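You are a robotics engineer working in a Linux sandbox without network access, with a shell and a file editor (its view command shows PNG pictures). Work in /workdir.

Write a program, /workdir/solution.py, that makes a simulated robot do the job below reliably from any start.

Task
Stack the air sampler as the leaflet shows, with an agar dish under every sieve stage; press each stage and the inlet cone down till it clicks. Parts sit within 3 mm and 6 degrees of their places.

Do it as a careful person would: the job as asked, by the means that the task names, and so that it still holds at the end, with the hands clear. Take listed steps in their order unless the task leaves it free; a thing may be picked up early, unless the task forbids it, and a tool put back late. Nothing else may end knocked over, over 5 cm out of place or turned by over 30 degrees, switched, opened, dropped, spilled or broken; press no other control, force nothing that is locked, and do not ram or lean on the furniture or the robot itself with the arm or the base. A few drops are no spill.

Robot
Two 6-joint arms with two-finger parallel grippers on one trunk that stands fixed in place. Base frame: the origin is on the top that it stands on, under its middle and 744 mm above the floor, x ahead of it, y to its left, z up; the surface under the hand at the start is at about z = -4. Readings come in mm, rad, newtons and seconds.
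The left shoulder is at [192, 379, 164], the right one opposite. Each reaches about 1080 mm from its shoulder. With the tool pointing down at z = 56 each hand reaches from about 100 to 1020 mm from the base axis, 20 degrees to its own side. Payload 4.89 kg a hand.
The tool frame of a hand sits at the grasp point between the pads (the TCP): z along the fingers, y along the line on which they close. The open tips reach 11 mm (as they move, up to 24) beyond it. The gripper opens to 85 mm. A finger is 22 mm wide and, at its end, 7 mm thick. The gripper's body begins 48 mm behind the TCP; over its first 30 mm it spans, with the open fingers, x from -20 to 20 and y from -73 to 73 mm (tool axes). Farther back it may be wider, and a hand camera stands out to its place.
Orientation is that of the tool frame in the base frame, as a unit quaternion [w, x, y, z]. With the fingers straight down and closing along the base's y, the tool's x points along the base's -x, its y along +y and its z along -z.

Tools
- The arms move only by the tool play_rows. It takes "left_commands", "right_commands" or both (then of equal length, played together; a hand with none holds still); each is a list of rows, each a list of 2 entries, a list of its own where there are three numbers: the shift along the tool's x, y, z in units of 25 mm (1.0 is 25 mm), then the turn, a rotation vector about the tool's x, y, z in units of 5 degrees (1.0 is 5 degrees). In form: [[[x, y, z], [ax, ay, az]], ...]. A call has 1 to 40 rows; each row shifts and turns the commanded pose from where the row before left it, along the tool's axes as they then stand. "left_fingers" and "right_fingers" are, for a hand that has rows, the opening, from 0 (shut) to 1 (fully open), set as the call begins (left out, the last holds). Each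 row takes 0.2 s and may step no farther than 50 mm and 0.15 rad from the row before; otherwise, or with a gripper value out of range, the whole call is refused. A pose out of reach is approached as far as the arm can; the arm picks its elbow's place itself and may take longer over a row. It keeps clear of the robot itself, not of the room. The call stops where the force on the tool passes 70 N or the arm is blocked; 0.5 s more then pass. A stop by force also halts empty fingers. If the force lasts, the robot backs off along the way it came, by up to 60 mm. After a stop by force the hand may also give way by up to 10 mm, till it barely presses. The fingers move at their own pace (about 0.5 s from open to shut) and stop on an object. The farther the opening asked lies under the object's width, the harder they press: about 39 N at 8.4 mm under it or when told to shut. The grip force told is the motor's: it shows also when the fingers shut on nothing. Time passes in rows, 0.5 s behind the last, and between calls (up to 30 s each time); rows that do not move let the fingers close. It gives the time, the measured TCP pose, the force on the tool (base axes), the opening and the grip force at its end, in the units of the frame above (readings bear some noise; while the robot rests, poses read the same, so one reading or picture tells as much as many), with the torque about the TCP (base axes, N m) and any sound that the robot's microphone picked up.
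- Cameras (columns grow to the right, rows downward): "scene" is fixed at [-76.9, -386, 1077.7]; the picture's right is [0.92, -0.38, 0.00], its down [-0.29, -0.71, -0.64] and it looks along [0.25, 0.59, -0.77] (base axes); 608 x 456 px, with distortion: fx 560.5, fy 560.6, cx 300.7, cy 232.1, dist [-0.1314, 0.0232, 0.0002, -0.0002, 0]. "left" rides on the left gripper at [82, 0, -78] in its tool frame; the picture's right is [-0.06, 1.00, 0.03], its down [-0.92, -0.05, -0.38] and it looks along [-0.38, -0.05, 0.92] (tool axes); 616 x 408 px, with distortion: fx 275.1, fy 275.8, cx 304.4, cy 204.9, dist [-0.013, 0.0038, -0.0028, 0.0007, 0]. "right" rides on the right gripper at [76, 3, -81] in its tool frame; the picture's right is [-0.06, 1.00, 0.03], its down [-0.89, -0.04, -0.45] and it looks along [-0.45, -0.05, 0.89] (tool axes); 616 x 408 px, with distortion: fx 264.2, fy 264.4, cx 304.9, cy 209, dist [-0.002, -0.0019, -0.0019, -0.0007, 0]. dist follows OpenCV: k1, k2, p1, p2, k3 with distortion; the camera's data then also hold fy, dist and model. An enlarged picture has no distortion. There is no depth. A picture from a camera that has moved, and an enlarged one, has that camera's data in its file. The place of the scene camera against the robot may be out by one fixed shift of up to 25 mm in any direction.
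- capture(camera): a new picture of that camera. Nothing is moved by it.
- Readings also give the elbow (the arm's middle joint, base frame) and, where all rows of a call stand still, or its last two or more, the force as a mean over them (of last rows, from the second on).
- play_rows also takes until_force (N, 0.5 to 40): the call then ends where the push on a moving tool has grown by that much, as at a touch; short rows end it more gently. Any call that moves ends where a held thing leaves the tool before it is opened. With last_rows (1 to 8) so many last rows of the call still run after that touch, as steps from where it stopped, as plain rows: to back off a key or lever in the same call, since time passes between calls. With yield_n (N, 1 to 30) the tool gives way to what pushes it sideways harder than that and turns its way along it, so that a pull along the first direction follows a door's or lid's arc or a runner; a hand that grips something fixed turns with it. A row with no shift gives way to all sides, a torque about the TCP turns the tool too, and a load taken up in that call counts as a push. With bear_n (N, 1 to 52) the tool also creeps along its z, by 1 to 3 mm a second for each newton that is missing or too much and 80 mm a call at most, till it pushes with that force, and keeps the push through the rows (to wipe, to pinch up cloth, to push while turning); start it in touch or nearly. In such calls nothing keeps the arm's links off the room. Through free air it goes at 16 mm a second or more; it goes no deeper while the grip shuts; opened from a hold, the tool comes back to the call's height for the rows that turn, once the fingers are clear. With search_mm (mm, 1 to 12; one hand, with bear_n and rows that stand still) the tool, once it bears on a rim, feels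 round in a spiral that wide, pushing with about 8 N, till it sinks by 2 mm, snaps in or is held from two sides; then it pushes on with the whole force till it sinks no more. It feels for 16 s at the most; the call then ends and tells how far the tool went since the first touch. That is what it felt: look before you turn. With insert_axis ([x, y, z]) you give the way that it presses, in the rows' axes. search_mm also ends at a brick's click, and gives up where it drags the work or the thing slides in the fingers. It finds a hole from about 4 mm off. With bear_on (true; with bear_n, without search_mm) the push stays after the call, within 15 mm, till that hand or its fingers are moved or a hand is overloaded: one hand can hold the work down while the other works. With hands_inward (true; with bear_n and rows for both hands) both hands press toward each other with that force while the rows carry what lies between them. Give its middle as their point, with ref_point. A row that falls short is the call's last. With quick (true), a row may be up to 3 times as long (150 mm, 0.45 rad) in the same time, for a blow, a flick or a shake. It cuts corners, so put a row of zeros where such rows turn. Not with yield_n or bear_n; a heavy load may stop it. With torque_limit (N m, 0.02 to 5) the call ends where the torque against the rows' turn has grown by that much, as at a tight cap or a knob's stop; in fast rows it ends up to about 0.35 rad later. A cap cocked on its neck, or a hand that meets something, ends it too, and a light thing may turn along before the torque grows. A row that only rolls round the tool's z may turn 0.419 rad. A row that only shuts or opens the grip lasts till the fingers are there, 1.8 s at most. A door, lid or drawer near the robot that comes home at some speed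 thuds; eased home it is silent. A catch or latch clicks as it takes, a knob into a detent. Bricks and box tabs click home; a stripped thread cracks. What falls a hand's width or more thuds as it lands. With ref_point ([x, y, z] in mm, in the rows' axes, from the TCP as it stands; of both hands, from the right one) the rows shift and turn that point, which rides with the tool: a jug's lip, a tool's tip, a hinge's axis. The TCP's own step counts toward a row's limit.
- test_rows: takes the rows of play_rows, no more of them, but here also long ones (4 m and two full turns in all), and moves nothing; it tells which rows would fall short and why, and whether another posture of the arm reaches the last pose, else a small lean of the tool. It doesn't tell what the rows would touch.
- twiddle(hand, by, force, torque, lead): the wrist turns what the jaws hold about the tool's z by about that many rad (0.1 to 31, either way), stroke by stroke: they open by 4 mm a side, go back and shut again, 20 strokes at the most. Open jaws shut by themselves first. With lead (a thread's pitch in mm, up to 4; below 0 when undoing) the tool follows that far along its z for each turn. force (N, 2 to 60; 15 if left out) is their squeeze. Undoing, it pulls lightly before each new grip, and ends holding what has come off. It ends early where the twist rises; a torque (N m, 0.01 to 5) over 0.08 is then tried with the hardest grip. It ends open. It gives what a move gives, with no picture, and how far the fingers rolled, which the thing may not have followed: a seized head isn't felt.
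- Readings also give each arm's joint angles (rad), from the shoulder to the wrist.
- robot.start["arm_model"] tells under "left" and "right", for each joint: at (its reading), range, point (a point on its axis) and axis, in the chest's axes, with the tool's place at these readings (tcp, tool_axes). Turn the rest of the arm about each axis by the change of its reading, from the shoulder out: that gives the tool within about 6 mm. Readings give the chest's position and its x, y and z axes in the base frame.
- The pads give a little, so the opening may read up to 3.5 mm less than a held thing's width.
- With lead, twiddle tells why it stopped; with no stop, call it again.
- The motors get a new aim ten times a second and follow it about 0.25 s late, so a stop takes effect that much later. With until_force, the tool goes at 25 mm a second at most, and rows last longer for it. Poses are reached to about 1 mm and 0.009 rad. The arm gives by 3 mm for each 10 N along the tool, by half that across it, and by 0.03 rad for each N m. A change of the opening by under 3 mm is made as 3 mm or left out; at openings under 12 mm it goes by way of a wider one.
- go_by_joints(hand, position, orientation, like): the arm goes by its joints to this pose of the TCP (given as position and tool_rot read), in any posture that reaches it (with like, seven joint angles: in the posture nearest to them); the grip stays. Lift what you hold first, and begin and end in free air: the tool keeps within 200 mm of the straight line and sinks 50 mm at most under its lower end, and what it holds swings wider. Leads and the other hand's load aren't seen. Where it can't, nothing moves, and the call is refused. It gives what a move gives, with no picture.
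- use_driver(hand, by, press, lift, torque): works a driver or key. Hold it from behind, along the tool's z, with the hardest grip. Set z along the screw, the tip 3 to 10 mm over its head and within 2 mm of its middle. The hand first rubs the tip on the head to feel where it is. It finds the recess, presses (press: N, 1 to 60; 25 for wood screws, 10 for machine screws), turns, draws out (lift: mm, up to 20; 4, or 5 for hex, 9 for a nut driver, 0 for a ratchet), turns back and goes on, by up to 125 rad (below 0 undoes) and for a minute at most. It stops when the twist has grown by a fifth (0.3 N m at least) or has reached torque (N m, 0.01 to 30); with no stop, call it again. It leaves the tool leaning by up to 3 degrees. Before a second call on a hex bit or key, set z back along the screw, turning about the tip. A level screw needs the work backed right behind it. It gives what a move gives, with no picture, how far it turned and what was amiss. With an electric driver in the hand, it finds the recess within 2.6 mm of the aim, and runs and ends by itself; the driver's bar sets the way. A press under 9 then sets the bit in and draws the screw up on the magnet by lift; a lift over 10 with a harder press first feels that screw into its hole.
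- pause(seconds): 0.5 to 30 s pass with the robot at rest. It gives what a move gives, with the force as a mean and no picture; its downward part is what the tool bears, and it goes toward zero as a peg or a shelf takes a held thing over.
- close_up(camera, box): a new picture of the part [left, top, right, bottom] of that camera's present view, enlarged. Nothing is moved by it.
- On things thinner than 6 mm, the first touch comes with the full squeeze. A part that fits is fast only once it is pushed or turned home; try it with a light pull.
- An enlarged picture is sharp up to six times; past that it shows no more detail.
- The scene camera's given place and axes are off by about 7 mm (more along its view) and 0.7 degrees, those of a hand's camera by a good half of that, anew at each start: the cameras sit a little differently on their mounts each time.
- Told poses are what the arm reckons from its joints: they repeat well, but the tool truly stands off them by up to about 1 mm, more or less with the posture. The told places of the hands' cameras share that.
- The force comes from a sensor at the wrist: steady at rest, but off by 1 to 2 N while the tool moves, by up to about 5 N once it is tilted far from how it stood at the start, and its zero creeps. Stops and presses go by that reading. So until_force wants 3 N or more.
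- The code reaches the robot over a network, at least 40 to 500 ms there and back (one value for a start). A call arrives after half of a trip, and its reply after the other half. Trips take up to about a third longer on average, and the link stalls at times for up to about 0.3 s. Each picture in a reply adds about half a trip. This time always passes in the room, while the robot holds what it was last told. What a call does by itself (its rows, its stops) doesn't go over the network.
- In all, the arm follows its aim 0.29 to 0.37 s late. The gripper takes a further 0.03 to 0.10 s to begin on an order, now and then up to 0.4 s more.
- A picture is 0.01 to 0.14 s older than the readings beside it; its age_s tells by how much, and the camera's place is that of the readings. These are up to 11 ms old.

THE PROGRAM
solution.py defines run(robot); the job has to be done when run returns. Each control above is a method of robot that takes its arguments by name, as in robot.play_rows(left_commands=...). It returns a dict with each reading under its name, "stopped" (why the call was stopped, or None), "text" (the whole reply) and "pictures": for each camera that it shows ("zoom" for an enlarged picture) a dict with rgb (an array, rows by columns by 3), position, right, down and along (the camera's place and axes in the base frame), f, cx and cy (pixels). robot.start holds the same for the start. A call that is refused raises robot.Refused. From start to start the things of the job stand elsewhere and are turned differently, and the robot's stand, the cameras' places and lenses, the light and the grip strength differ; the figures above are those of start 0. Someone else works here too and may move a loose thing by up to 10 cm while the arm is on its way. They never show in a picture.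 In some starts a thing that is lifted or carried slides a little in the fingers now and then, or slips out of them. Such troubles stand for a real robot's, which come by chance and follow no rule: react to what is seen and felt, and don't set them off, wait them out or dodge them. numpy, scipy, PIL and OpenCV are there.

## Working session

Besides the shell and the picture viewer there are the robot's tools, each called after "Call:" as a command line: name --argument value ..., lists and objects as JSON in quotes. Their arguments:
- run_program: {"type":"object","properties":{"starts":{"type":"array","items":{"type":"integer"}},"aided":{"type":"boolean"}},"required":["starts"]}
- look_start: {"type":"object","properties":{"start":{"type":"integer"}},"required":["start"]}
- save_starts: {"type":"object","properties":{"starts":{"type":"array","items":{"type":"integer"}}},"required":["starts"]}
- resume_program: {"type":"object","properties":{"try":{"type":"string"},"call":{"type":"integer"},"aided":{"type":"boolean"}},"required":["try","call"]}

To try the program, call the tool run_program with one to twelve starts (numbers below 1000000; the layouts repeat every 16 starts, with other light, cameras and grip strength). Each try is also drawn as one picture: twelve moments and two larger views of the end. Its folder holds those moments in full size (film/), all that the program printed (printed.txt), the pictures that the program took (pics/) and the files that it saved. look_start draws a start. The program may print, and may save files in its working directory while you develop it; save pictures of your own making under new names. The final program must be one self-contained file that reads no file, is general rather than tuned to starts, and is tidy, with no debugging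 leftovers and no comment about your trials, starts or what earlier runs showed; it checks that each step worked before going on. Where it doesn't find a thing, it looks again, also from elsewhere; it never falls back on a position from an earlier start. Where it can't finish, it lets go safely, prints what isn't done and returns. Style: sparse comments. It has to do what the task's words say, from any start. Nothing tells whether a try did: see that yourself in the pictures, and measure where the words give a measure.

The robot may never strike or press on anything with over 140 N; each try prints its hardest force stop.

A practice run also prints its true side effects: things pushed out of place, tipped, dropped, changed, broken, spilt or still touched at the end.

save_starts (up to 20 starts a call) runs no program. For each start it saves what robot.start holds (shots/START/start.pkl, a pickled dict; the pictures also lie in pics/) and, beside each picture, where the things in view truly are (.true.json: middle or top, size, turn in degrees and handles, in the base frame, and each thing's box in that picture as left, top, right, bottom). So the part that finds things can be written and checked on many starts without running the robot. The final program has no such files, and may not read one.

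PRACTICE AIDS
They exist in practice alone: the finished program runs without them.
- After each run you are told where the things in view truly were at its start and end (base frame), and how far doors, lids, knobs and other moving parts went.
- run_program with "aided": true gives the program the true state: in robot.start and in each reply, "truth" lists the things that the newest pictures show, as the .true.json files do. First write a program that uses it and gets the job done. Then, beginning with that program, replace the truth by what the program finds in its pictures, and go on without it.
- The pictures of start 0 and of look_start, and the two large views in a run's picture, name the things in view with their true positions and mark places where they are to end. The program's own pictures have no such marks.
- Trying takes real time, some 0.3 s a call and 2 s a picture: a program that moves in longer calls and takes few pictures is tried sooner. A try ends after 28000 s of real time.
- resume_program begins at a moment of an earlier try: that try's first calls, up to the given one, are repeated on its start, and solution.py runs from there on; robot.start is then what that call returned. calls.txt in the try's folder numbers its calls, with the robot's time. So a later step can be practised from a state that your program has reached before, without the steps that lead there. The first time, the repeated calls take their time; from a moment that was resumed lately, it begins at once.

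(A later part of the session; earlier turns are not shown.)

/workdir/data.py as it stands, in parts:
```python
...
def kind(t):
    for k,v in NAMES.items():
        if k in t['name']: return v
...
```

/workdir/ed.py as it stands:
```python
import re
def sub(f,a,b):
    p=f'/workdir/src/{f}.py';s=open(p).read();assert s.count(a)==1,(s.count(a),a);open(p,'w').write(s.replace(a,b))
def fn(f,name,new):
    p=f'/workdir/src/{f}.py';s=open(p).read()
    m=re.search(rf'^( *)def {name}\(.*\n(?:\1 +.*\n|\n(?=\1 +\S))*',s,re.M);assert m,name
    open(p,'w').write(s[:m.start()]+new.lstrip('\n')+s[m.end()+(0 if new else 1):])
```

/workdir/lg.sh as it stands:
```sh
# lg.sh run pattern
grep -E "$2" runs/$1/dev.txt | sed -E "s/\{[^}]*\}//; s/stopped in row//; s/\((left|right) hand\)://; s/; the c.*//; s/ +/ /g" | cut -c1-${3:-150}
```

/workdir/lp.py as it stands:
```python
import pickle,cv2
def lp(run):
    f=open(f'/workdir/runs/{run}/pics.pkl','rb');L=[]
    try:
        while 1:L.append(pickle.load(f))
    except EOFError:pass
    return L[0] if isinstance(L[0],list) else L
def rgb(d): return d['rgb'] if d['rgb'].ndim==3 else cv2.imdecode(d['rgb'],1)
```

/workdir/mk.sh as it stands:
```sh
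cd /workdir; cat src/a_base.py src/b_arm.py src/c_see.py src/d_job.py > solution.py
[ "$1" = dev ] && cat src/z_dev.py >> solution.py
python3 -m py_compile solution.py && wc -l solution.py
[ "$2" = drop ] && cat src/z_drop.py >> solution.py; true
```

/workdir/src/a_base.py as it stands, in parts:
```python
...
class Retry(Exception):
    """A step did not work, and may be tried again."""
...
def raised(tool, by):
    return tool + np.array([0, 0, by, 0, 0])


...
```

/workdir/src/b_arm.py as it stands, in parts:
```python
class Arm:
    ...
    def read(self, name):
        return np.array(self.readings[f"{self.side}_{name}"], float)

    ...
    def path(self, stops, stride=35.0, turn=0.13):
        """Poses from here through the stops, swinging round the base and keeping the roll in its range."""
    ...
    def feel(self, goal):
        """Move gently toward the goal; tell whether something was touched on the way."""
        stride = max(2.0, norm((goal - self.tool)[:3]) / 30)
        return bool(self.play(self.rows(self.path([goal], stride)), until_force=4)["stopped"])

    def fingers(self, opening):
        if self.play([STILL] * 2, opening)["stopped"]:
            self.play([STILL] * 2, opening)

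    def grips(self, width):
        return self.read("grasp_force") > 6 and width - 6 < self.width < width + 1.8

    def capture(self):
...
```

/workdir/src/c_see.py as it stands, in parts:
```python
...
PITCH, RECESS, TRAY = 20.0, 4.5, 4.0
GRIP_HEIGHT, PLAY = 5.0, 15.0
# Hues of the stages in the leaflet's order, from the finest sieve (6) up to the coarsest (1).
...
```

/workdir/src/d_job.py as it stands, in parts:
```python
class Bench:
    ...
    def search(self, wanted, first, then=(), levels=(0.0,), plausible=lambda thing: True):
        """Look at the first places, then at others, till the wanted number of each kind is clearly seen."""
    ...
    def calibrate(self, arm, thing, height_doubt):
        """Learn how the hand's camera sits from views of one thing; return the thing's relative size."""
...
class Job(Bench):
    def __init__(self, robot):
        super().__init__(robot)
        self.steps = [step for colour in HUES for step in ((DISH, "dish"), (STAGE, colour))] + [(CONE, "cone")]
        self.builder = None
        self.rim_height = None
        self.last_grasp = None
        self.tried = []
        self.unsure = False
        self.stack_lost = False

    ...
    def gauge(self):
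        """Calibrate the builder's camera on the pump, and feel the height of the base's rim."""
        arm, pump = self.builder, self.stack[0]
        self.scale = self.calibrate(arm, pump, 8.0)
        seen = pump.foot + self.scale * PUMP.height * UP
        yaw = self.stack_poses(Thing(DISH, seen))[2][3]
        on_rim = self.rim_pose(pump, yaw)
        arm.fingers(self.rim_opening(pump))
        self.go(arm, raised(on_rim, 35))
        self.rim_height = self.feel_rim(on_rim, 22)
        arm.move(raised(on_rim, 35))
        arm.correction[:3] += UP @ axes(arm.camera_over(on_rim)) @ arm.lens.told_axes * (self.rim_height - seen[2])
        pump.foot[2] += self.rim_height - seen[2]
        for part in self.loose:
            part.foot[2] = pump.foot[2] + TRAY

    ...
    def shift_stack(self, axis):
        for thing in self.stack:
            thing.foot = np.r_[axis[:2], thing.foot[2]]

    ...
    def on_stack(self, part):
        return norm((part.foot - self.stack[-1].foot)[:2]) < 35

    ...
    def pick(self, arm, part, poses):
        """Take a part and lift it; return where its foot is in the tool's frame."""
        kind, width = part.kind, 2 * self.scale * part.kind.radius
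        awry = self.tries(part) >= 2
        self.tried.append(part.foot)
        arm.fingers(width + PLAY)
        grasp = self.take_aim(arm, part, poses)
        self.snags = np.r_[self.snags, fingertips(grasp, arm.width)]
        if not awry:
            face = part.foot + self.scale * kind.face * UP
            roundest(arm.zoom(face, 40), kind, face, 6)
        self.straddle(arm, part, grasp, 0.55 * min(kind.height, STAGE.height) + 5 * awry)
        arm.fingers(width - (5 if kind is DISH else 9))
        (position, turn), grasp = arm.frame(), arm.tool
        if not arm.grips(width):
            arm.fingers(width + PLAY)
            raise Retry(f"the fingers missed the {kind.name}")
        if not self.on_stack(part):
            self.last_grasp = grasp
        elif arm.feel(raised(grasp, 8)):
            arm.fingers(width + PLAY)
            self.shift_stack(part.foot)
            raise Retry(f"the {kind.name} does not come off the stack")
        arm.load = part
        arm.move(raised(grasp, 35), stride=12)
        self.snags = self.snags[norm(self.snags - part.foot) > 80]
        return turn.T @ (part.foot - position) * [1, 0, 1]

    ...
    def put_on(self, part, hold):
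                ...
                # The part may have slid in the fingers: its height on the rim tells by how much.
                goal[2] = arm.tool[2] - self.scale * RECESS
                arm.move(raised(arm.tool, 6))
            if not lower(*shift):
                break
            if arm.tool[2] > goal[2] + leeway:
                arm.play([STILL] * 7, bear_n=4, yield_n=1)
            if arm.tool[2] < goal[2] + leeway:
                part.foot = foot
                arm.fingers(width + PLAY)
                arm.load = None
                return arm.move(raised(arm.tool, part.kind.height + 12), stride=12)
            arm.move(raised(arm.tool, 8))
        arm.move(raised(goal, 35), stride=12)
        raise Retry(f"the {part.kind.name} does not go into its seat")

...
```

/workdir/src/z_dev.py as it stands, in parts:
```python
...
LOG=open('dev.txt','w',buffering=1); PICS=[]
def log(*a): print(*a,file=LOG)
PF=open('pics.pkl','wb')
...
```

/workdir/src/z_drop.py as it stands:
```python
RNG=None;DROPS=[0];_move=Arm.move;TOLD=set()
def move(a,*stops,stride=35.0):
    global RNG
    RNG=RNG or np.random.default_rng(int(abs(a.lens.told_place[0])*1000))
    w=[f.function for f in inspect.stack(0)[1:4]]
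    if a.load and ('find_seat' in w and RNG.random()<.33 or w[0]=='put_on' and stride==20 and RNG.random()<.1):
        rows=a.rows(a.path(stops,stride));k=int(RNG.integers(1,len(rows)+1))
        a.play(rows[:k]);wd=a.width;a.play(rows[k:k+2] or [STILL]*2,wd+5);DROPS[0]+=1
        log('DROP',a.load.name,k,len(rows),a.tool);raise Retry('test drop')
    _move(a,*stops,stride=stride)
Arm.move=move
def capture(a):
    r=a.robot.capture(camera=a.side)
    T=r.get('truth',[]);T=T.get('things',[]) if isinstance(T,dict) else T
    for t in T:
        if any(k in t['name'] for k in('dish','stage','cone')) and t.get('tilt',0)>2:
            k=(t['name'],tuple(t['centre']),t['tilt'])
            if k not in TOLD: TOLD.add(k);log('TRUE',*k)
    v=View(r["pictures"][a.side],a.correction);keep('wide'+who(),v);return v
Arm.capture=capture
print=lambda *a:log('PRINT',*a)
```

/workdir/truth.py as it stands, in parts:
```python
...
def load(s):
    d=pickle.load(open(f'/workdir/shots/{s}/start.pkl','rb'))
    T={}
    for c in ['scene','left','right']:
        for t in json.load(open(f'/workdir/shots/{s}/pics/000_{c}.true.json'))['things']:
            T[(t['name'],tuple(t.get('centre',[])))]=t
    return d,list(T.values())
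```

```bash
cd /workdir && python3 - <<'E'
from ed import *
sub('z_dev',"def log(*a): print(*a,file=LOG)","def log(*a): LOG.write(' '.join(map(str,a))+'\\n')")
E
sh mk.sh dev drop; python3 -c "
import json;t=json.load(open('shots/0/pics/000_right.true.json')) if __import__('os').path.exists('shots/0/pics/000_right.true.json') else None;print(str(t)[:600])"; ls shots/0 shots/0/pics; df -h . | tail -1
```

```text
1106 solution.py
{'time_s': 0.0, 'things': [{'name': 'small agar dish', 'centre': [231.0, 171.0, 6.0], 'size': [37.0, 37.0, 12.0], 'yaw': -31.0, 'tilt': 0, 'foot_top_z': [0.0, 12.0], 'box': [422, -3, 456, 16]}, {'name': 'small agar dish', 'centre': [234.0, 66.0, 6.0], 'size': [37.0, 37.0, 12.0], 'yaw': -69.0, 'tilt': 0, 'foot_top_z': [0.0, 12.0], 'box': [341, -4, 371, 24]}, {'name': 'small agar dish', 'centre': [305.0, 161.0, 6.0], 'size': [37.0, 37.0, 12.0], 'yaw': 96.0, 'tilt': 0, 'foot_top_z': [0.0, 12.0], 'box': [408, 47, 439, 79]}, {'name': 'small agar dish', 'centre': [285.0, 86.0, 6.0], 'size': [37.0, 3
shots/0:
pics
start.pkl

shots/0/pics:
000_left.json
000_left.png
000_left.true.json
000_right.json
000_right.png
000_right.true.json
000_scene.json
000_scene.png
000_scene.true.json
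/dev/vda        252G  3.3G   78G   4% /
```

Call:
run_program --starts '[0]' --aided true

```text
start 0: the program ran to its end; ended at 584 s after 534 calls; force stops 0; side effects: none; picture: runs/020_start0/film.png
truly, at the start (base frame, mm): small agar dish middle [231.0, 171.0, 6.0], turned -31.0 degrees; small agar dish middle [234.0, 66.0, 6.0], turned -69.0 degrees; small agar dish middle [305.0, 161.0, 6.0], turned 96.0 degrees; small agar dish middle [285.0, 86.0, 6.0], turned -93.0 degrees; small agar dish middle [361.0, 152.0, 6.0], turned -155.0 degrees; small agar dish middle [352.0, 82.0, 6.0], turned -168.0 degrees; purple sieve stage middle [189.0, 688.0, 12.0], turned 115.0 degrees; blue sieve stage middle [391.0, 681.0, 12.0], turned -75.0 degrees; green sieve stage middle [294.0, 787.0, 12.0], turned 34.0 degrees; yellow sieve stage middle [299.0, 654.0, 12.0], turned 142.0 degrees; orange sieve stage middle [502.0, 780.0, 7.0], turned -148.0 degrees; red sieve stage middle [195.0, 756.0, 12.0], turned -115.0 degrees; inlet cone middle [439.0, 110.0, 26.0], turned -164.0 degrees; teal t-shirt middle [475.0, 1067.0, 45.0], its own corners (two of the hem, then the upper outer ends) [[320.0, 1013.0, 43.0], [315.0, 1105.0, 44.0], [414.0, 1164.0, 45.0], [425.0, 963.0, 44.0]], the middle of its top edge [291.0, 1057.0, 37.0], 28% lying open; folded teal t-shirt middle [461.0, 1062.0, 25.0], turned 94.0 degrees; sieve tray middle [287.0, 731.0, 3.0], turned -85.0 degrees
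truly, at the end (base frame, mm): small agar dish middle [231.0, 171.0, 6.0], turned -31.0 degrees; small agar dish middle [325.0, 450.0, 77.0], turned 6.0 degrees; small agar dish middle [304.0, 161.0, 6.0], turned 96.0 degrees; small agar dish middle [327.0, 132.0, 6.0], turned -87.0 degrees; small agar dish middle [352.0, 82.0, 6.0], turned -168.0 degrees; purple sieve stage middle [325.0, 450.0, 63.0], turned 41.0 degrees; blue sieve stage middle [403.0, 596.0, 15.0], turned -121.0 degrees; green sieve stage middle [296.0, 784.0, 12.0], turned 34.0 degrees; yellow sieve stage middle [300.0, 651.0, 12.0], turned 142.0 degrees; orange sieve stage middle [502.0, 780.0, 7.0], turned -148.0 degrees; red sieve stage middle [197.0, 754.0, 12.0], turned -115.0 degrees; inlet cone middle [439.0, 110.0, 26.0], turned -164.0 degrees; sampler leaflet middle [588.0, 483.0, 123.0], turned -86.0 degrees; air sampler pump middle [325.0, 450.0, 26.0], turned -112.0 degrees; sieve tray middle [289.0, 728.0, 3.0], turned -85.0 degrees
```

```bash
cd /workdir && sh lg.sh 020_start0 "DROP|TRUE|PRINT|SEARCH|BARE|HOLD|!!" 220; grep -c NOREACH runs/020_start0/dev.txt
```

```text
SEARCH [('pump', 326, 449, 0.98, 0), ('dish', 353, 80, 0.98, 0), ('dish', 233, 65, 0.98, 0), ('dish', 285, 85, 0.98, 0), ('dish', 362, 151, 0.98, 0), ('dish', 305, 160, 0.97, 0), ('dish', 229, 172, 0.79, 0), ('stage', 19
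HOLD [-0.97 -0. 28.1 ]
DROP dish 2 14 [367.3 191.1 79.1 0.15 0.03]
!! find_seat test drop
PRINT Trouble: test drop.
TRUE small agar dish (334.0, 136.0, 12.0) 23
SEARCH [('dish', 232, 65, 0.98, 0), ('dish', 350, 82, 0.97, 0), ('dish', 303, 161, 0.96, 0), ('dish', 333, 135, 0.95, 0), ('dish', 230, 171, 0.9, 0), ('dish', 362, 153, 0.9, 0)]
HOLD [-0.57 -0. 27.73]
!! pick 3 the held thing left the tool
PRINT Trouble: 3 the held thing left the tool
SEARCH [('stage', 195, 755, 0.97, 2), ('stage', 298, 653, 0.95, 40), ('stage', 499, 778, 0.95, 22), ('stage', 390, 680, 0.95, 219), ('stage', 293, 786, 0.94, 141), ('stage', 189, 687, 0.91, 264)]
HOLD [-0.86 -0. 24.71]
HOLD [-0.15 0. 28.12]
!! pick 3 the held thing left the tool
PRINT Trouble: 3 the held thing left the tool
SEARCH [('stage', 195, 755, 0.96, 2), ('stage', 392, 679, 0.96, 219), ('stage', 500, 778, 0.95, 21), ('stage', 294, 785, 0.95, 142), ('stage', 299, 653, 0.94, 41)]
HOLD [ 0.14 -0. 24.62]
DROP blue 5 15 [404.4 584.9 105.4 1.5 0.05]
!! find_seat test drop
PRINT Trouble: test drop.
TRUE blue sieve stage (404.0, 618.0, 21.0) 32
SEARCH [('stage', 195, 755, 0.97, 2), ('stage', 500, 778, 0.96, 22), ('stage', 293, 785, 0.94, 141), ('stage', 298, 653, 0.93, 41), ('stage', 402, 620, 0.72, 216)]
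!! pick the fingers missed the stage
PRINT Trouble: the fingers missed the stage.
TRUE blue sieve stage (401.0, 615.0, 19.0) 28
SEARCH [('stage', 195, 754, 0.97, 2), ('stage', 293, 786, 0.96, 143), ('stage', 298, 654, 0.95, 40), ('stage', 500, 778, 0.95, 22), ('stage', 401, 611, 0.88, 216)]
!! pick the fingers missed the stage
PRINT Trouble: the fingers missed the stage.
TRUE blue sieve stage (401.0, 612.0, 18.0) 25
SEARCH [('stage', 195, 755, 0.98, 2), ('stage', 500, 779, 0.96, 22), ('stage', 299, 653, 0.95, 42), ('stage', 293, 786, 0.94, 142), ('stage', 401, 607, 0.72, 216)]
BARE [219.3 672.4 -3.9]
!! pick the fingers missed the stage
PRINT Trouble: the fingers missed the stage.
TRUE blue sieve stage (401.0, 610.0, 17.0) 23
SEARCH [('stage', 500, 778, 0.97, 21), ('stage', 195, 755, 0.97, 2), ('stage', 293, 786, 0.96, 142), ('stage', 299, 653, 0.94, 41), ('stage', 401, 605, 0.78, 215)]
BARE [219.16 671.28 -3.9 ]
!! pick the fingers missed the stage
PRINT Trouble: the fingers missed the stage.
TRUE blue sieve stage (401.0, 607.0, 18.0) 24
SEARCH [('stage', 197, 752, 0.98, 1), ('stage', 295, 782, 0.96, 138), ('stage', 300, 649, 0.96, 40), ('stage', 500, 778, 0.95, 22), ('stage', 400, 603, 0.86, 217)]
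BARE [218.96 670.32 -3.9 ]
!! pick the fingers missed the stage
PRINT Trouble: the fingers missed the stage.
TRUE blue sieve stage (402.0, 606.0, 17.0) 23
SEARCH [('stage', 197, 752, 0.97, 3), ('stage', 500, 778, 0.97, 22), ('stage', 296, 783, 0.95, 143), ('stage', 300, 650, 0.93, 41), ('stage', 402, 601, 0.76, 215)]
BARE [457.6 379.4 -3.9]
!! pick the fingers missed the stage
PRINT Trouble: the fingers missed the stage.
TRUE blue sieve stage (402.0, 603.0, 17.0) 21
SEARCH [('stage', 197, 752, 0.97, 1), ('stage', 296, 783, 0.95, 143), ('stage', 500, 778, 0.95, 21), ('stage', 300, 650, 0.94, 42), ('stage', 403, 599, 0.74, 216)]
BARE [378.11 670.3 -3.9 ]
!! pick the fingers missed the stage
PRINT Trouble: the fingers missed the stage.
TRUE blue sieve stage (402.0, 602.0, 16.0) 20
SEARCH [('stage', 197, 752, 0.97, 2), ('stage', 500, 778, 0.96, 22), ('stage', 295, 783, 0.95, 142), ('stage', 300, 650, 0.94, 41), ('stage', 401, 597, 0.8, 215)]
BARE [455.52 377.69 -3.9 ]
!! pick the fingers missed the stage
PRINT Trouble: the fingers missed the stage.
TRUE blue sieve stage (402.0, 601.0, 16.0) 20
SEARCH [('stage', 197, 752, 0.97, 3), ('stage', 296, 782, 0.96, 142), ('stage', 500, 778, 0.96, 22), ('stage', 300, 649, 0.94, 41), ('stage', 403, 597, 0.79, 215)]
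BARE [220.1 667.27 -3.9 ]
!! pick the fingers missed the stage
PRINT Trouble: the fingers missed the stage.
TRUE blue sieve stage (403.0, 600.0, 16.0) 19
SEARCH [('stage', 197, 752, 0.97, 1), ('stage', 500, 777, 0.96, 21), ('stage', 295, 782, 0.96, 142), ('stage', 301, 649, 0.92, 42), ('stage', 403, 595, 0.78, 215)]
BARE [456.24 376.64 -3.9 ]
!! pick the fingers missed the stage
PRINT Trouble: the fingers missed the stage.
PRINT Stopped, as a step keeps failing. Not stacked: blue, dish, green, dish, yellow, dish, orange, dish, red, cone.
0
```

View /workdir/runs/020_start0/film.png

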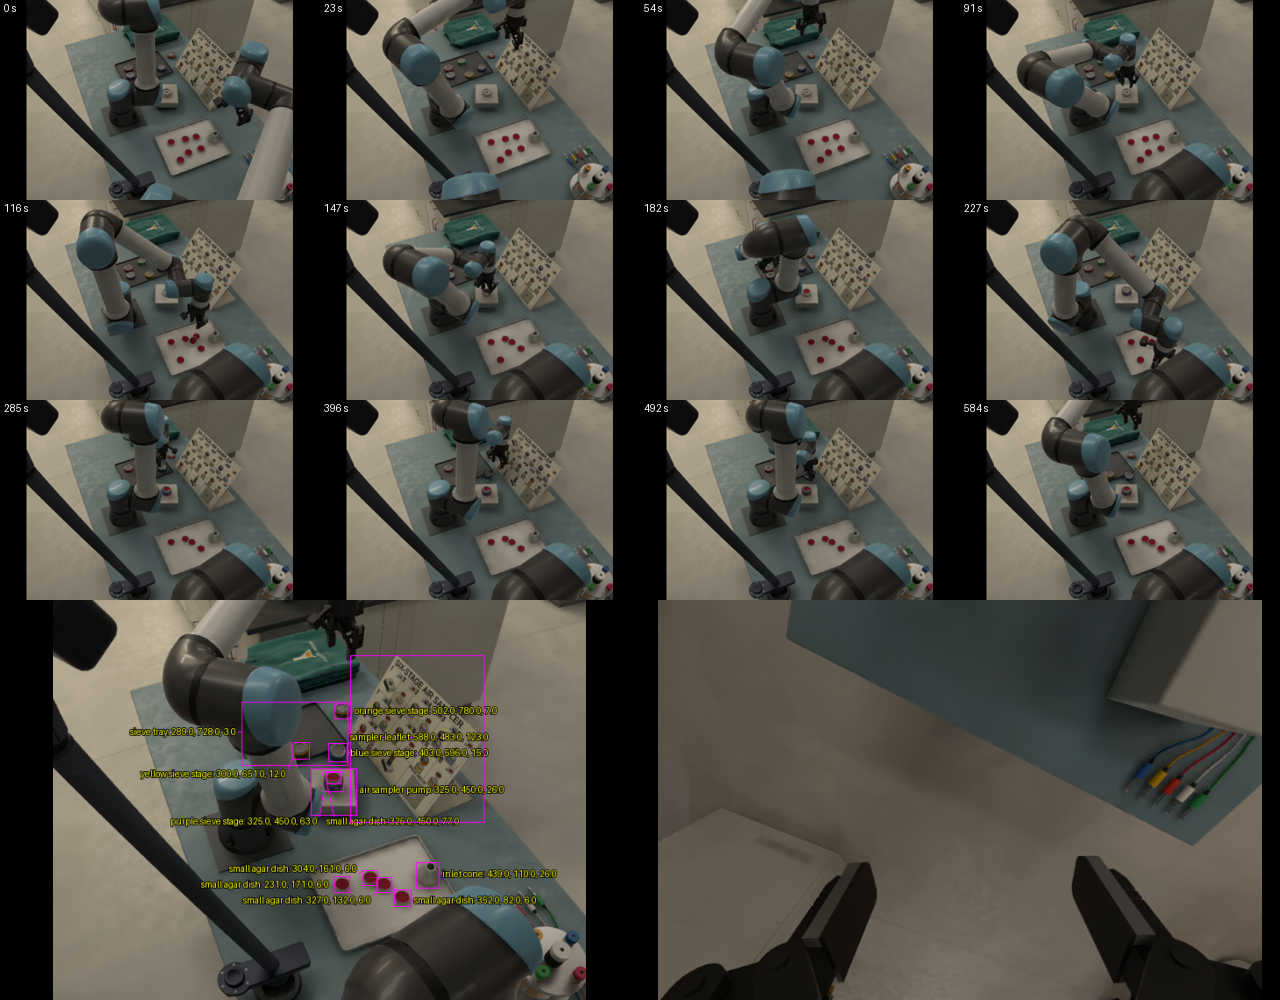

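```bash
cd /workdir && n=$(grep -n "DROP blue" runs/020_start0/dev.txt | cut -d: -f1); tail -n +$n runs/020_start0/dev.txt | grep -E "pick|straddle|TRACE|MEAS|FLOOR|APPR|CAL" | sed -E "s/\{[^}]*\}//; s/ +/ /g" | cut -c1-150 | head -64; grep CAL runs/020_start0/dev.txt; python3 - <<'E'
from lp import *
L=lp('020_start0');print([(i,l[0][:14]) for i,l in enumerate(L) if l[0].startswith(('measure','pick'))][-16:])
E
```

```text
APPR left blue [402.9 620.06 24.95 1.05 0. ]
 307 l fingers<pick 2 [317.1 828.7 379.9 0.95 0.14] F [-0.7 -0.5 0.5] w 71.0 0.1 
TRACE 54 stage [402.9 620.06 23.63] [403.29 618.01 23.63] 0.934 [ 1. 211.22]
MEAS blue [403.29 618.01 0.1 ]
APPR left blue [403.29 618.01 24.95 0.79 0. ]
 318 l feel<straddle 20 [404.1 617.9 15.9 0.79 -0. ] F [-0.5 -0.3 2.7] w 71.0 0.5 stopped in row 20 (left hand): touch; the commanded pose now lies on
 319 l move<move<straddle 1 [402.9 618. 24.5 0.79 -0.01] F [-1.1 -0.2 1. ] w 71.0 0.0 
FLOOR blue -0.14 -0.45
 320 l fingers<pick 2 [403. 617.9 25.2 0.79 -0.01] F [-0.8 -0.7 1.1] w 58.1 36.4 
 321 l fingers<pick 2 [403. 617.9 25.1 0.79 -0.01] F [-0.8 -0.3 0.4] w 71.4 0.0 
!! pick the fingers missed the stage
APPR left blue [401.16 611.3 24.95 6.02 0. ]
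 336 l fingers<pick 2 [472.6 595.3 379.4 -0.67 0.15] F [-0.6 -0.4 0.8] w 71.4 0.1 
TRACE 60 stage [401.16 611.3 23.63] [401.78 612.85 23.63] 0.91 [ 1. 211.92]
MEAS blue [401.78 612.85 0.1 ]
APPR left blue [401.78 612.85 24.95 6.02 0. ]
 347 l feel<straddle 20 [402.4 613.2 15.7 -0.26 -0. ] F [-0.9 -1.3 3.1] w 71.4 0.1 stopped in row 20 (left hand): touch; the commanded pose now lies o
 348 l move<move<straddle 1 [401.1 612.7 24.1 -0.26 -0.01] F [-0.7 -0.2 1. ] w 71.4 0.0 
FLOOR blue -0.23 -0.85
 350 l fingers<pick 2 [401.1 612.7 24.3 -0.26 -0. ] F [-0.4 -0.4 1.4] w 57.7 34.0 
 351 l fingers<pick 2 [401.2 612.7 24.3 -0.26 -0. ] F [-0.5 -0.4 0.5] w 71.4 0.0 
!! pick the fingers missed the stage
APPR left blue [401.46 607.39 24.95 0.79 0. ]
APPR left blue [219.3 672.4 20.95 2.09 0. ]
 365 l fingers<pick 2 [420. 578.5 380.1 0.34 0.15] F [-0.7 -0.3 0.6] w 71.4 0.0 
TRACE 66 stage [401.46 607.39 23.63] [400.88 610.38 23.63] 0.966 [ 1. 211.97]
MEAS blue [400.88 610.38 0.1 ]
APPR left blue [400.88 610.38 24.95 0. 0. ]
 376 l feel<straddle 20 [401.2 610.2 15.7 -0. 0. ] F [-1. -1. 2.] w 71.4 0.1 stopped in row 20 (left hand): touch; the commanded pose now lies on the 
 377 l move<move<straddle 1 [400.4 610.4 24.6 -0. -0. ] F [-0.2 -0.3 0.6] w 71.4 0.1 
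FLOOR blue -0.2 -0.35
 378 l fingers<pick 2 [400.4 610.4 24.8 -0. -0. ] F [-0.6 -0.3 1. ] w 57.7 35.4 
 380 l fingers<pick 2 [400.4 610.4 24.1 -0. -0. ] F [-0.7 -0.3 0.4] w 71.4 0.2 
!! pick the fingers missed the stage
APPR left blue [401.17 605.14 24.95 0.26 0. ]
APPR left blue [219.16 671.28 20.95 2.09 0. ]
 393 l fingers<pick 2 [420.6 577.3 380.2 0.34 0.15] F [-0.6 -0.5 0.8] w 71.4 0.1 
TRACE 71 stage [401.17 605.14 23.63] [401.04 608.24 23.63] 0.98 [ 1. 211.87]
MEAS blue [401.04 608.24 0.1 ]
APPR left blue [401.04 608.24 24.95 0.79 0. ]
 404 l feel<straddle 20 [401. 608. 15.7 0.79 0. ] F [-0.5 -1.1 2.3] w 71.4 0.2 stopped in row 19 (left hand): touch; the commanded pose now lies on th
 405 l move<move<straddle 1 [400.8 608.1 23.8 0.79 -0. ] F [-0.9 0.2 0.7] w 71.4 0.1 
FLOOR blue -0.23 -1.15
 406 l fingers<pick 2 [400.9 608.2 25.2 0.79 -0. ] F [-0.9 0.6 1. ] w 58.1 34.8 
 408 l fingers<pick 2 [400.6 608.3 24. 0.79 -0. ] F [-1.1 0.1 0.9] w 71.4 0.0 
!! pick the fingers missed the stage
APPR left blue [400.78 603.22 24.95 0.26 0. ]
APPR left blue [218.96 670.32 20.95 2.09 0. ]
 426 l fingers<pick 2 [421. 575.8 379.9 0.34 0.15] F [-0.8 -0.3 0.5] w 71.4 0.1 
TRACE 78 stage [400.78 603.22 23.63] [401.17 606.26 23.63] 0.941 [ 1. 211.81]
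MEAS blue [401.17 606.26 0.1 ]
APPR left blue [401.17 606.26 24.95 0.52 0. ]
 436 l feel<straddle 20 [401.1 606. 15.5 0.52 -0. ] F [ 0. -1. 2.8] w 71.4 0.1 stopped in row 20 (left hand): touch; the commanded pose now lies on th
 437 l move<move<straddle 1 [401.5 607. 24.5 0.52 0. ] F [-0.8 -0.3 0.4] w 71.4 0.0 
FLOOR blue -0.4 -0.45
 438 l fingers<pick 2 [401.1 606.2 24.6 0.52 0. ] F [-1.1 -0.7 0.7] w 58.1 35.6 
 440 l fingers<pick 2 [401.1 606.2 24.6 0.52 0. ] F [-1.2 -0.6 0.3] w 71.8 0.2 
!! pick the fingers missed the stage
APPR left blue [402.05 601.38 24.95 0.26 0. ]
APPR left blue [457.6 379.4 20.95 2.36 0. ]
 454 l fingers<pick 2 [420.8 574.4 379.5 0.33 0.15] F [-0.8 -0.2 0.2] w 71.8 0.1 
TRACE 83 stage [402.05 601.38 23.63] [401.85 604.47 23.63] 0.979 [ 1. 211.92]
MEAS blue [401.85 604.47 0.1 ]
APPR left blue [401.85 604.47 24.95 0.26 0. ]
CAL left 0.9605 [-0.67 -1.55 -0.26 -0.11  0.12 -0.  ] [325.19 449.6    3.48]
[(46, 'measure<take_a'), (47, 'pick'), (50, 'measure<take_a'), (51, 'pick'), (54, 'measure<take_a'), (55, 'pick'), (60, 'measure<take_a'), (61, 'pick'), (66, 'measure<take_a'), (71, 'measure<take_a'), (78, 'measure<take_a'), (83, 'measure<take_a'), (88, 'measure<take_a'), (93, 'measure<take_a'), (98, 'measure<take_a'), (103, 'measure<take_a')]
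```

```bash
cd /workdir && grep -n -B3 "!! pick the fingers" runs/018_start102/dev.txt | grep -E "fingers<pick" | sed -E "s/ +/ /g" | cut -c1-130 | head -8; grep CAL runs/018_start102/dev.txt; grep -E "^!! (pick|straddle)" runs/018_start102/dev.txt | sort | uniq -c; head -3 runs/018_start102/calls.txt | cut -c1-200
for r in runs/01[678]_*; do python3 - $r <<'E'
import sys,re
t=open(sys.argv[1]+'/dev.txt').read();s=float(re.search(r'CAL \w+ ([\d.]+)',t)[1])
w=[float(m[1]) for m in re.finditer(r'fingers<pick.* w ([\d.]+) ([\d.]+)',t) if float(m[2])>6]
print(sys.argv[1][5:],[round(x-58*s,1) for x in w if x>46], 'dish',round(min(x-39*s for x in w if x<46),1),round(max(x-39*s for x in w if x<46),1))
E
done
```

```text
583- 1078 l fingers<pick 2 [141.3 620.6 27. 1.84 0.3 ] F [-0.2 -0.5 -1. ] w 56.7 44.9 
584- 1080 l fingers<pick 2 [141.3 620.6 27. 1.83 0.3 ] F [-0.3 -0.4 -1.4] w 68.7 0.2 
661- 1267 l fingers<pick 2 [142.5 621.4 27.5 1.84 0.3 ] F [-0.7 0.5 -1.2] w 56.7 45.8 
662- 1269 l fingers<pick 2 [142.6 621.4 27.5 1.83 0.3 ] F [-0.4 -0.6 -0.9] w 68.7 0.1 
CAL left 0.9217 [-0.2  -1.22 -4.41 -0.33  0.16  0.36] [307.33 407.37   2.26]
      1 !! pick something is in the fingers' way
      1 !! pick stopped in row 3 (left hand): the held thing left the tool; the commanded pose is now the measured one
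      1 !! pick the dish is not where it was
      2 !! pick the fingers missed the stage
      1 !! straddle something is in the fingers' way
1 0.2 s capture
2 0.9 s capture
3 2.3 s play_rows
016_start0 [-0.2, -0.2, -0.6, -0.2, -0.6, -0.2, -0.2, -0.2] dish -1.4 -0.6
016_start12 [-1.4, -1.0, -1.4, -0.6, -1.0, -0.6, -1.0, -1.0] dish -1.2 -0.4
016_start14 [-0.4, -0.4] dish -1.6 -0.4
016_start15 [-0.8, -0.4, -0.8, -0.4, -0.4, -0.4, -0.4, -0.4, -0.4] dish -1.2 -0.4
016_start6 [-0.4, -1.0, -1.0] dish -1.6 -0.4
016_start9 [-1.3, -0.3, -1.0, -1.0, -0.3, -1.3, -1.3, -1.0] dish -0.9 -0.2
017_start1 [-0.8, -0.8, -0.8, -0.8, -0.8, -0.8, -0.8] dish -1.2 -0.4
017_start10 [1.3, 1.7] dish 0.8 0.8
017_start11 [-0.9, -1.2, -1.2, 0.0, -0.9, -1.2, -1.2, -0.3] dish -0.9 -0.1
017_start13 [-0.8, -0.8, -0.8, -1.7, -0.8, -0.8, -1.7] dish -0.9 -0.5
017_start3 [0.3, -0.0, -0.0, -0.6, 0.3, 0.3, -0.3] dish -0.2 0.1
017_start4 [0.6, 0.2, 0.2, 0.6, -0.1, -0.1, 0.2] dish -1.2 0.1
017_start5 [-0.3, -0.3, -0.7, -0.3, -0.3, -0.3, -0.3, -0.3, -0.3, -0.3, -0.3, -0.3, -0.7, -0.7, -0.3, -0.7] dish -0.5 -0.1
017_start8 [0.1, -0.5, -0.5, -0.5, 0.4, 0.4, 0.4] dish -0.7 0.2
018_start101 [-1.8, -0.6, -1.1, -1.1, -1.1, -0.6, -1.8, -0.6, -1.1] dish -1.0 -0.8
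018_start102 [0.2, -0.7, -0.4, 0.2, -0.4, -0.4, 3.2, 3.2] dish -1.1 0.1
018_start105 [-1.2, -0.5, -0.8, -0.5, -0.5, -0.8, -1.2, -1.2] dish -1.0 -0.5
018_start106 [-0.4, -0.4, -1.1, -1.1, -0.4, -0.1, -1.1] dish -0.7 -0.0
018_start108 [-0.8, -1.3, -1.3, -0.6, -0.8, -0.6, -0.6, -1.3] dish -1.6 -0.4
018_start110 [1.1, 1.1, 1.1, 1.1, 1.1, 1.1, 0.8, 1.1, 1.1, 1.1] dish -0.3 0.7
018_start111 [-1.0, -0.7, -0.7, -0.7, -1.0, -1.4, -0.7, -0.7, -1.0] dish -1.3 -0.6
018_start114 [-0.8, -0.8, -1.2, -0.8, -0.5, -0.5, -0.5] dish -1.1 -0.3
018_start14 [-0.3, -1.0, -0.3, -1.0, -0.6, -0.6, -0.6, -0.6, -0.3, -0.3, -0.3, -0.3, -0.3] dish -1.5 -0.3
018_start6 [-0.3, -0.9, -0.9, -0.9, -0.9, -0.3, -0.3, -1.2] dish -1.2 -0.3
```

```bash
cd /workdir && python3 - <<'E'
import re,glob,numpy as np
for r in sorted(glob.glob('runs/01[678]_*')):
    t=open(r+'/dev.txt').read();s=float(re.search(r'CAL \w+ ([\d.]+)',t)[1])
    w=[float(m[1]) for m in re.finditer(r'fingers<pick.* w ([\d.]+) ([\d.]+)',t) if float(m[2])>6]
    R=[float(x) for x in re.findall(r'RIM ([\d.]+)',t)]
    if len(R)<15: continue
    true=(R[-3]-R[0])/120
    print(r[5:],'pump %.3f pitch %.3f'%(s,true),'stage %.2f dish %.2f'%(np.median([x for x in w if x>46])-58*true,np.median([x for x in w if x<46])-39*true))
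E
```

```text
016_start0 pump 0.966 pitch 0.962 stage -0.01 dish -0.42
016_start12 pump 0.934 pitch 0.925 stage -0.45 dish -0.48
016_start15 pump 0.994 pitch 0.993 stage -0.39 dish -0.72
016_start9 pump 0.999 pitch 0.995 stage -0.69 dish -0.29
017_start1 pump 1.015 pitch 1.005 stage -0.29 dish 0.01
017_start11 pump 1.000 pitch 1.000 stage -1.08 dish -0.12
017_start13 pump 0.944 pitch 0.937 stage -0.35 dish -0.64
017_start3 pump 1.000 pitch 1.013 stage -0.75 dish -0.71
017_start4 pump 0.941 pitch 0.954 stage -0.53 dish -0.70
017_start5 pump 1.018 pitch 1.016 stage -0.12 dish -0.42
017_start8 pump 0.951 pitch 0.962 stage -0.48 dish -0.96
018_start101 pump 1.024 pitch 1.018 stage -0.73 dish -0.60
018_start105 pump 1.000 pitch 0.995 stage -0.53 dish -0.32
018_start106 pump 0.975 pitch 0.976 stage -0.48 dish -0.44
018_start108 pump 0.932 pitch 0.928 stage -0.54 dish -0.91
018_start110 pump 0.919 pitch 0.942 stage -0.23 dish -0.23
018_start111 pump 0.996 pitch 0.989 stage -0.25 dish -0.56
018_start114 pump 0.931 pitch 0.930 stage -0.75 dish -0.28
018_start14 pump 0.941 pitch 0.941 stage -0.26 dish -0.69
018_start6 pump 0.930 pitch 0.924 stage -0.52 dish -0.35
```

```bash
cd /workdir && grep -E " 107[5-9]\.| 1080\." runs/018_start102/calls.txt | cut -c1-120; cat > solution.py <<'E'
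import numpy as np
S=[[0,0,0],[0,0,0]]
def run(robot):
    def w(t):
        for s in (0.5,1,1):
            r=robot.pause(seconds=s);print(t,r['left_wrist_force'],r['left_gripper_width'],r['left_position'])
    w('gripped')
    r=robot.play_rows(left_commands=[[[.024,0,-.076],[0,0,0]]]*6,until_force=4);print(r['stopped']);w('up12')
    r=robot.play_rows(left_commands=[[[.024,0,-.076],[0,0,0]]]*6,until_force=4);print(r['stopped']);w('up24')
    r=robot.play_rows(left_commands=[[[-.024,0,.076],[0,0,0]]]*12,until_force=4);print(r['stopped'])
    robot.play_rows(left_commands=[S]*2,left_fingers=.8);w('open')
E
```

```text
919 1078.0 s play_rows
920 1079.7 s play_rows
```

Call:
resume_program --try "018_start102" --call 919

```text
start 102: the program ran to its end; ended at 1106 s after 16 calls; force stops 0; side effects: none; picture: runs/021_start102/film.png
truly, at the start (base frame, mm): small agar dish middle [131.0, 187.0, 8.0], turned -28.0 degrees; small agar dish middle [129.0, 73.0, 8.0], turned -119.0 degrees; small agar dish middle [213.0, 188.0, 8.0], turned -167.0 degrees; small agar dish middle [235.0, 54.0, 8.0], turned -85.0 degrees; small agar dish middle [309.0, 186.0, 8.0], turned -104.0 degrees; small agar dish middle [299.0, 86.0, 8.0], turned -9.0 degrees; purple sieve stage middle [243.0, 770.0, 13.0], turned -40.0 degrees; blue sieve stage middle [321.0, 746.0, 13.0], turned 150.0 degrees; green sieve stage middle [253.0, 650.0, 13.0], turned -75.0 degrees; yellow sieve stage middle [364.0, 683.0, 13.0], turned -124.0 degrees; orange sieve stage middle [152.0, 747.0, 13.0], turned -37.0 degrees; red sieve stage middle [149.0, 623.0, 13.0], turned -13.0 degrees; inlet cone middle [352.0, 114.0, 27.0], turned 28.0 degrees; teal t-shirt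 middle [430.0, 1039.0, 47.0], its own corners (two of the hem, then the upper outer ends) [[276.0, 985.0, 45.0], [270.0, 1076.0, 46.0], [369.0, 1136.0, 47.0], [381.0, 935.0, 46.0]], the middle of its top edge [247.0, 1028.0, 38.0], 28% lying open; folded teal t-shirt middle [416.0, 1034.0, 27.0], turned 95.0 degrees; blue plug middle [496.0, -84.0, 5.0], turned -177.0 degrees
truly, at the end (base frame, mm): small agar dish middle [308.0, 407.0, 150.0], turned 45.0 degrees; purple sieve stage middle [307.0, 408.0, 62.0], turned -130.0 degrees; blue sieve stage middle [307.0, 408.0, 81.0], turned 89.0 degrees; green sieve stage middle [307.0, 408.0, 100.0], turned -120.0 degrees; yellow sieve stage middle [307.0, 408.0, 118.0], turned -153.0 degrees; orange sieve stage middle [307.0, 408.0, 137.0], turned -112.0 degrees; red sieve stage middle [142.0, 620.0, 13.0], turned -17.0 degrees; inlet cone middle [352.0, 114.0, 27.0], turned 28.0 degrees; sieve tray middle [249.0, 711.0, 5.0], turned -74.0 degrees; air sampler pump middle [307.0, 408.0, 26.0], turned -67.0 degrees
gripped [-0.5, -0.5, -1.0] 56.7 [141.0, 620.8, 27.1]
gripped [-0.6, -0.4, -1.1] 56.7 [140.9, 620.7, 27.1]
gripped [-0.8, -0.4, -0.6] 56.7 [140.9, 620.7, 27.2]
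stopped in row 3 (left hand): the force on the tool changed by as much as was asked; the commanded pose now lies on the row's line, as far along as the tool got
up12 [-0.4, -0.7, -0.6] 56.4 [140.9, 620.6, 27.1]
up12 [-0.8, -0.4, -0.4] 56.4 [140.8, 620.6, 27.1]
up12 [-1.1, -0.6, -0.4] 56.1 [140.8, 620.6, 27.2]
stopped in row 3 (left hand): the force on the tool changed by as much as was asked; the commanded pose now lies on the row's line, as far along as the tool got
up24 [-0.4, 0.4, -4.3] 56.1 [141.1, 620.4, 27.4]
up24 [-0.3, 0.2, -4.2] 56.1 [141.0, 620.4, 27.4]
up24 [-0.6, 0.0, -4.5] 56.1 [141.0, 620.3, 27.4]
stopped in row 3 (left hand): the force on the tool changed by as much as was asked; the commanded pose now lies on the row's line, as far along as the tool got
open [0.1, 0.2, -1.0] 68.1 [140.5, 621.2, 27.2]
open [-0.2, -0.3, -1.3] 68.1 [140.6, 621.2, 27.2]
open [-0.3, 0.2, -0.7] 68.1 [140.6, 621.2, 27.2]
```

```bash
cd /workdir && python3 - <<'E'
from ed import *
sub('b_arm','''    def grips(self, width):
        return self.read("grasp_force") > 6 and width - 6 < self.width < width + 1.8
''','''    def grips(self, width, excess=8.0):
        return self.read("grasp_force") > 6 and width - 6 < self.width < width + excess
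''')
sub('d_job','''        if not arm.grips(width):
            arm.fingers(width + PLAY)
            raise Retry(f"the fingers missed the {kind.name}")
        if not self.on_stack(part):
            self.last_grasp = grasp
        elif arm.feel(raised(grasp, 8)):
            arm.fingers(width + PLAY)
            self.shift_stack(part.foot)
            raise Retry(f"the {kind.name} does not come off the stack")
        arm.load = part
''','''        if not arm.grips(width, 8.0 if awry else 1.8):
            arm.fingers(width + PLAY)
            raise Retry(f"the {kind.name} is not gripped squarely")
        if arm.feel(raised(grasp, 8)):
            if self.on_stack(part) and arm.grips(width):
                self.shift_stack(part.foot)
            arm.fingers(width + PLAY)
            raise Retry(f"the {kind.name} does not come up freely")
        if not self.on_stack(part):
            self.last_grasp = grasp
        arm.load = part
''')
sub('d_job','''                part.foot = foot
                arm.fingers(width + PLAY)
''','''                part.foot = foot
                self.sizes.append((arm.width + PAD_GIVE) / (2 * part.kind.radius))
                self.scale = np.median(self.sizes)
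                arm.fingers(width + PLAY)
''')
sub('d_job','''        self.tried = []
''','''        self.sizes, self.tried = [], []
''')
sub('d_job','''        self.scale = self.calibrate(arm, pump, 8.0)
''','''        self.scale = self.calibrate(arm, pump, 8.0)
        self.sizes = [self.scale]
''')
sub('c_see',"GRIP_HEIGHT, PLAY = 5.0, 15.0","GRIP_HEIGHT, PLAY, PAD_GIVE = 5.0, 15.0, 0.5")
E
sh mk.sh dev drop
```

```text
1110 solution.py
```

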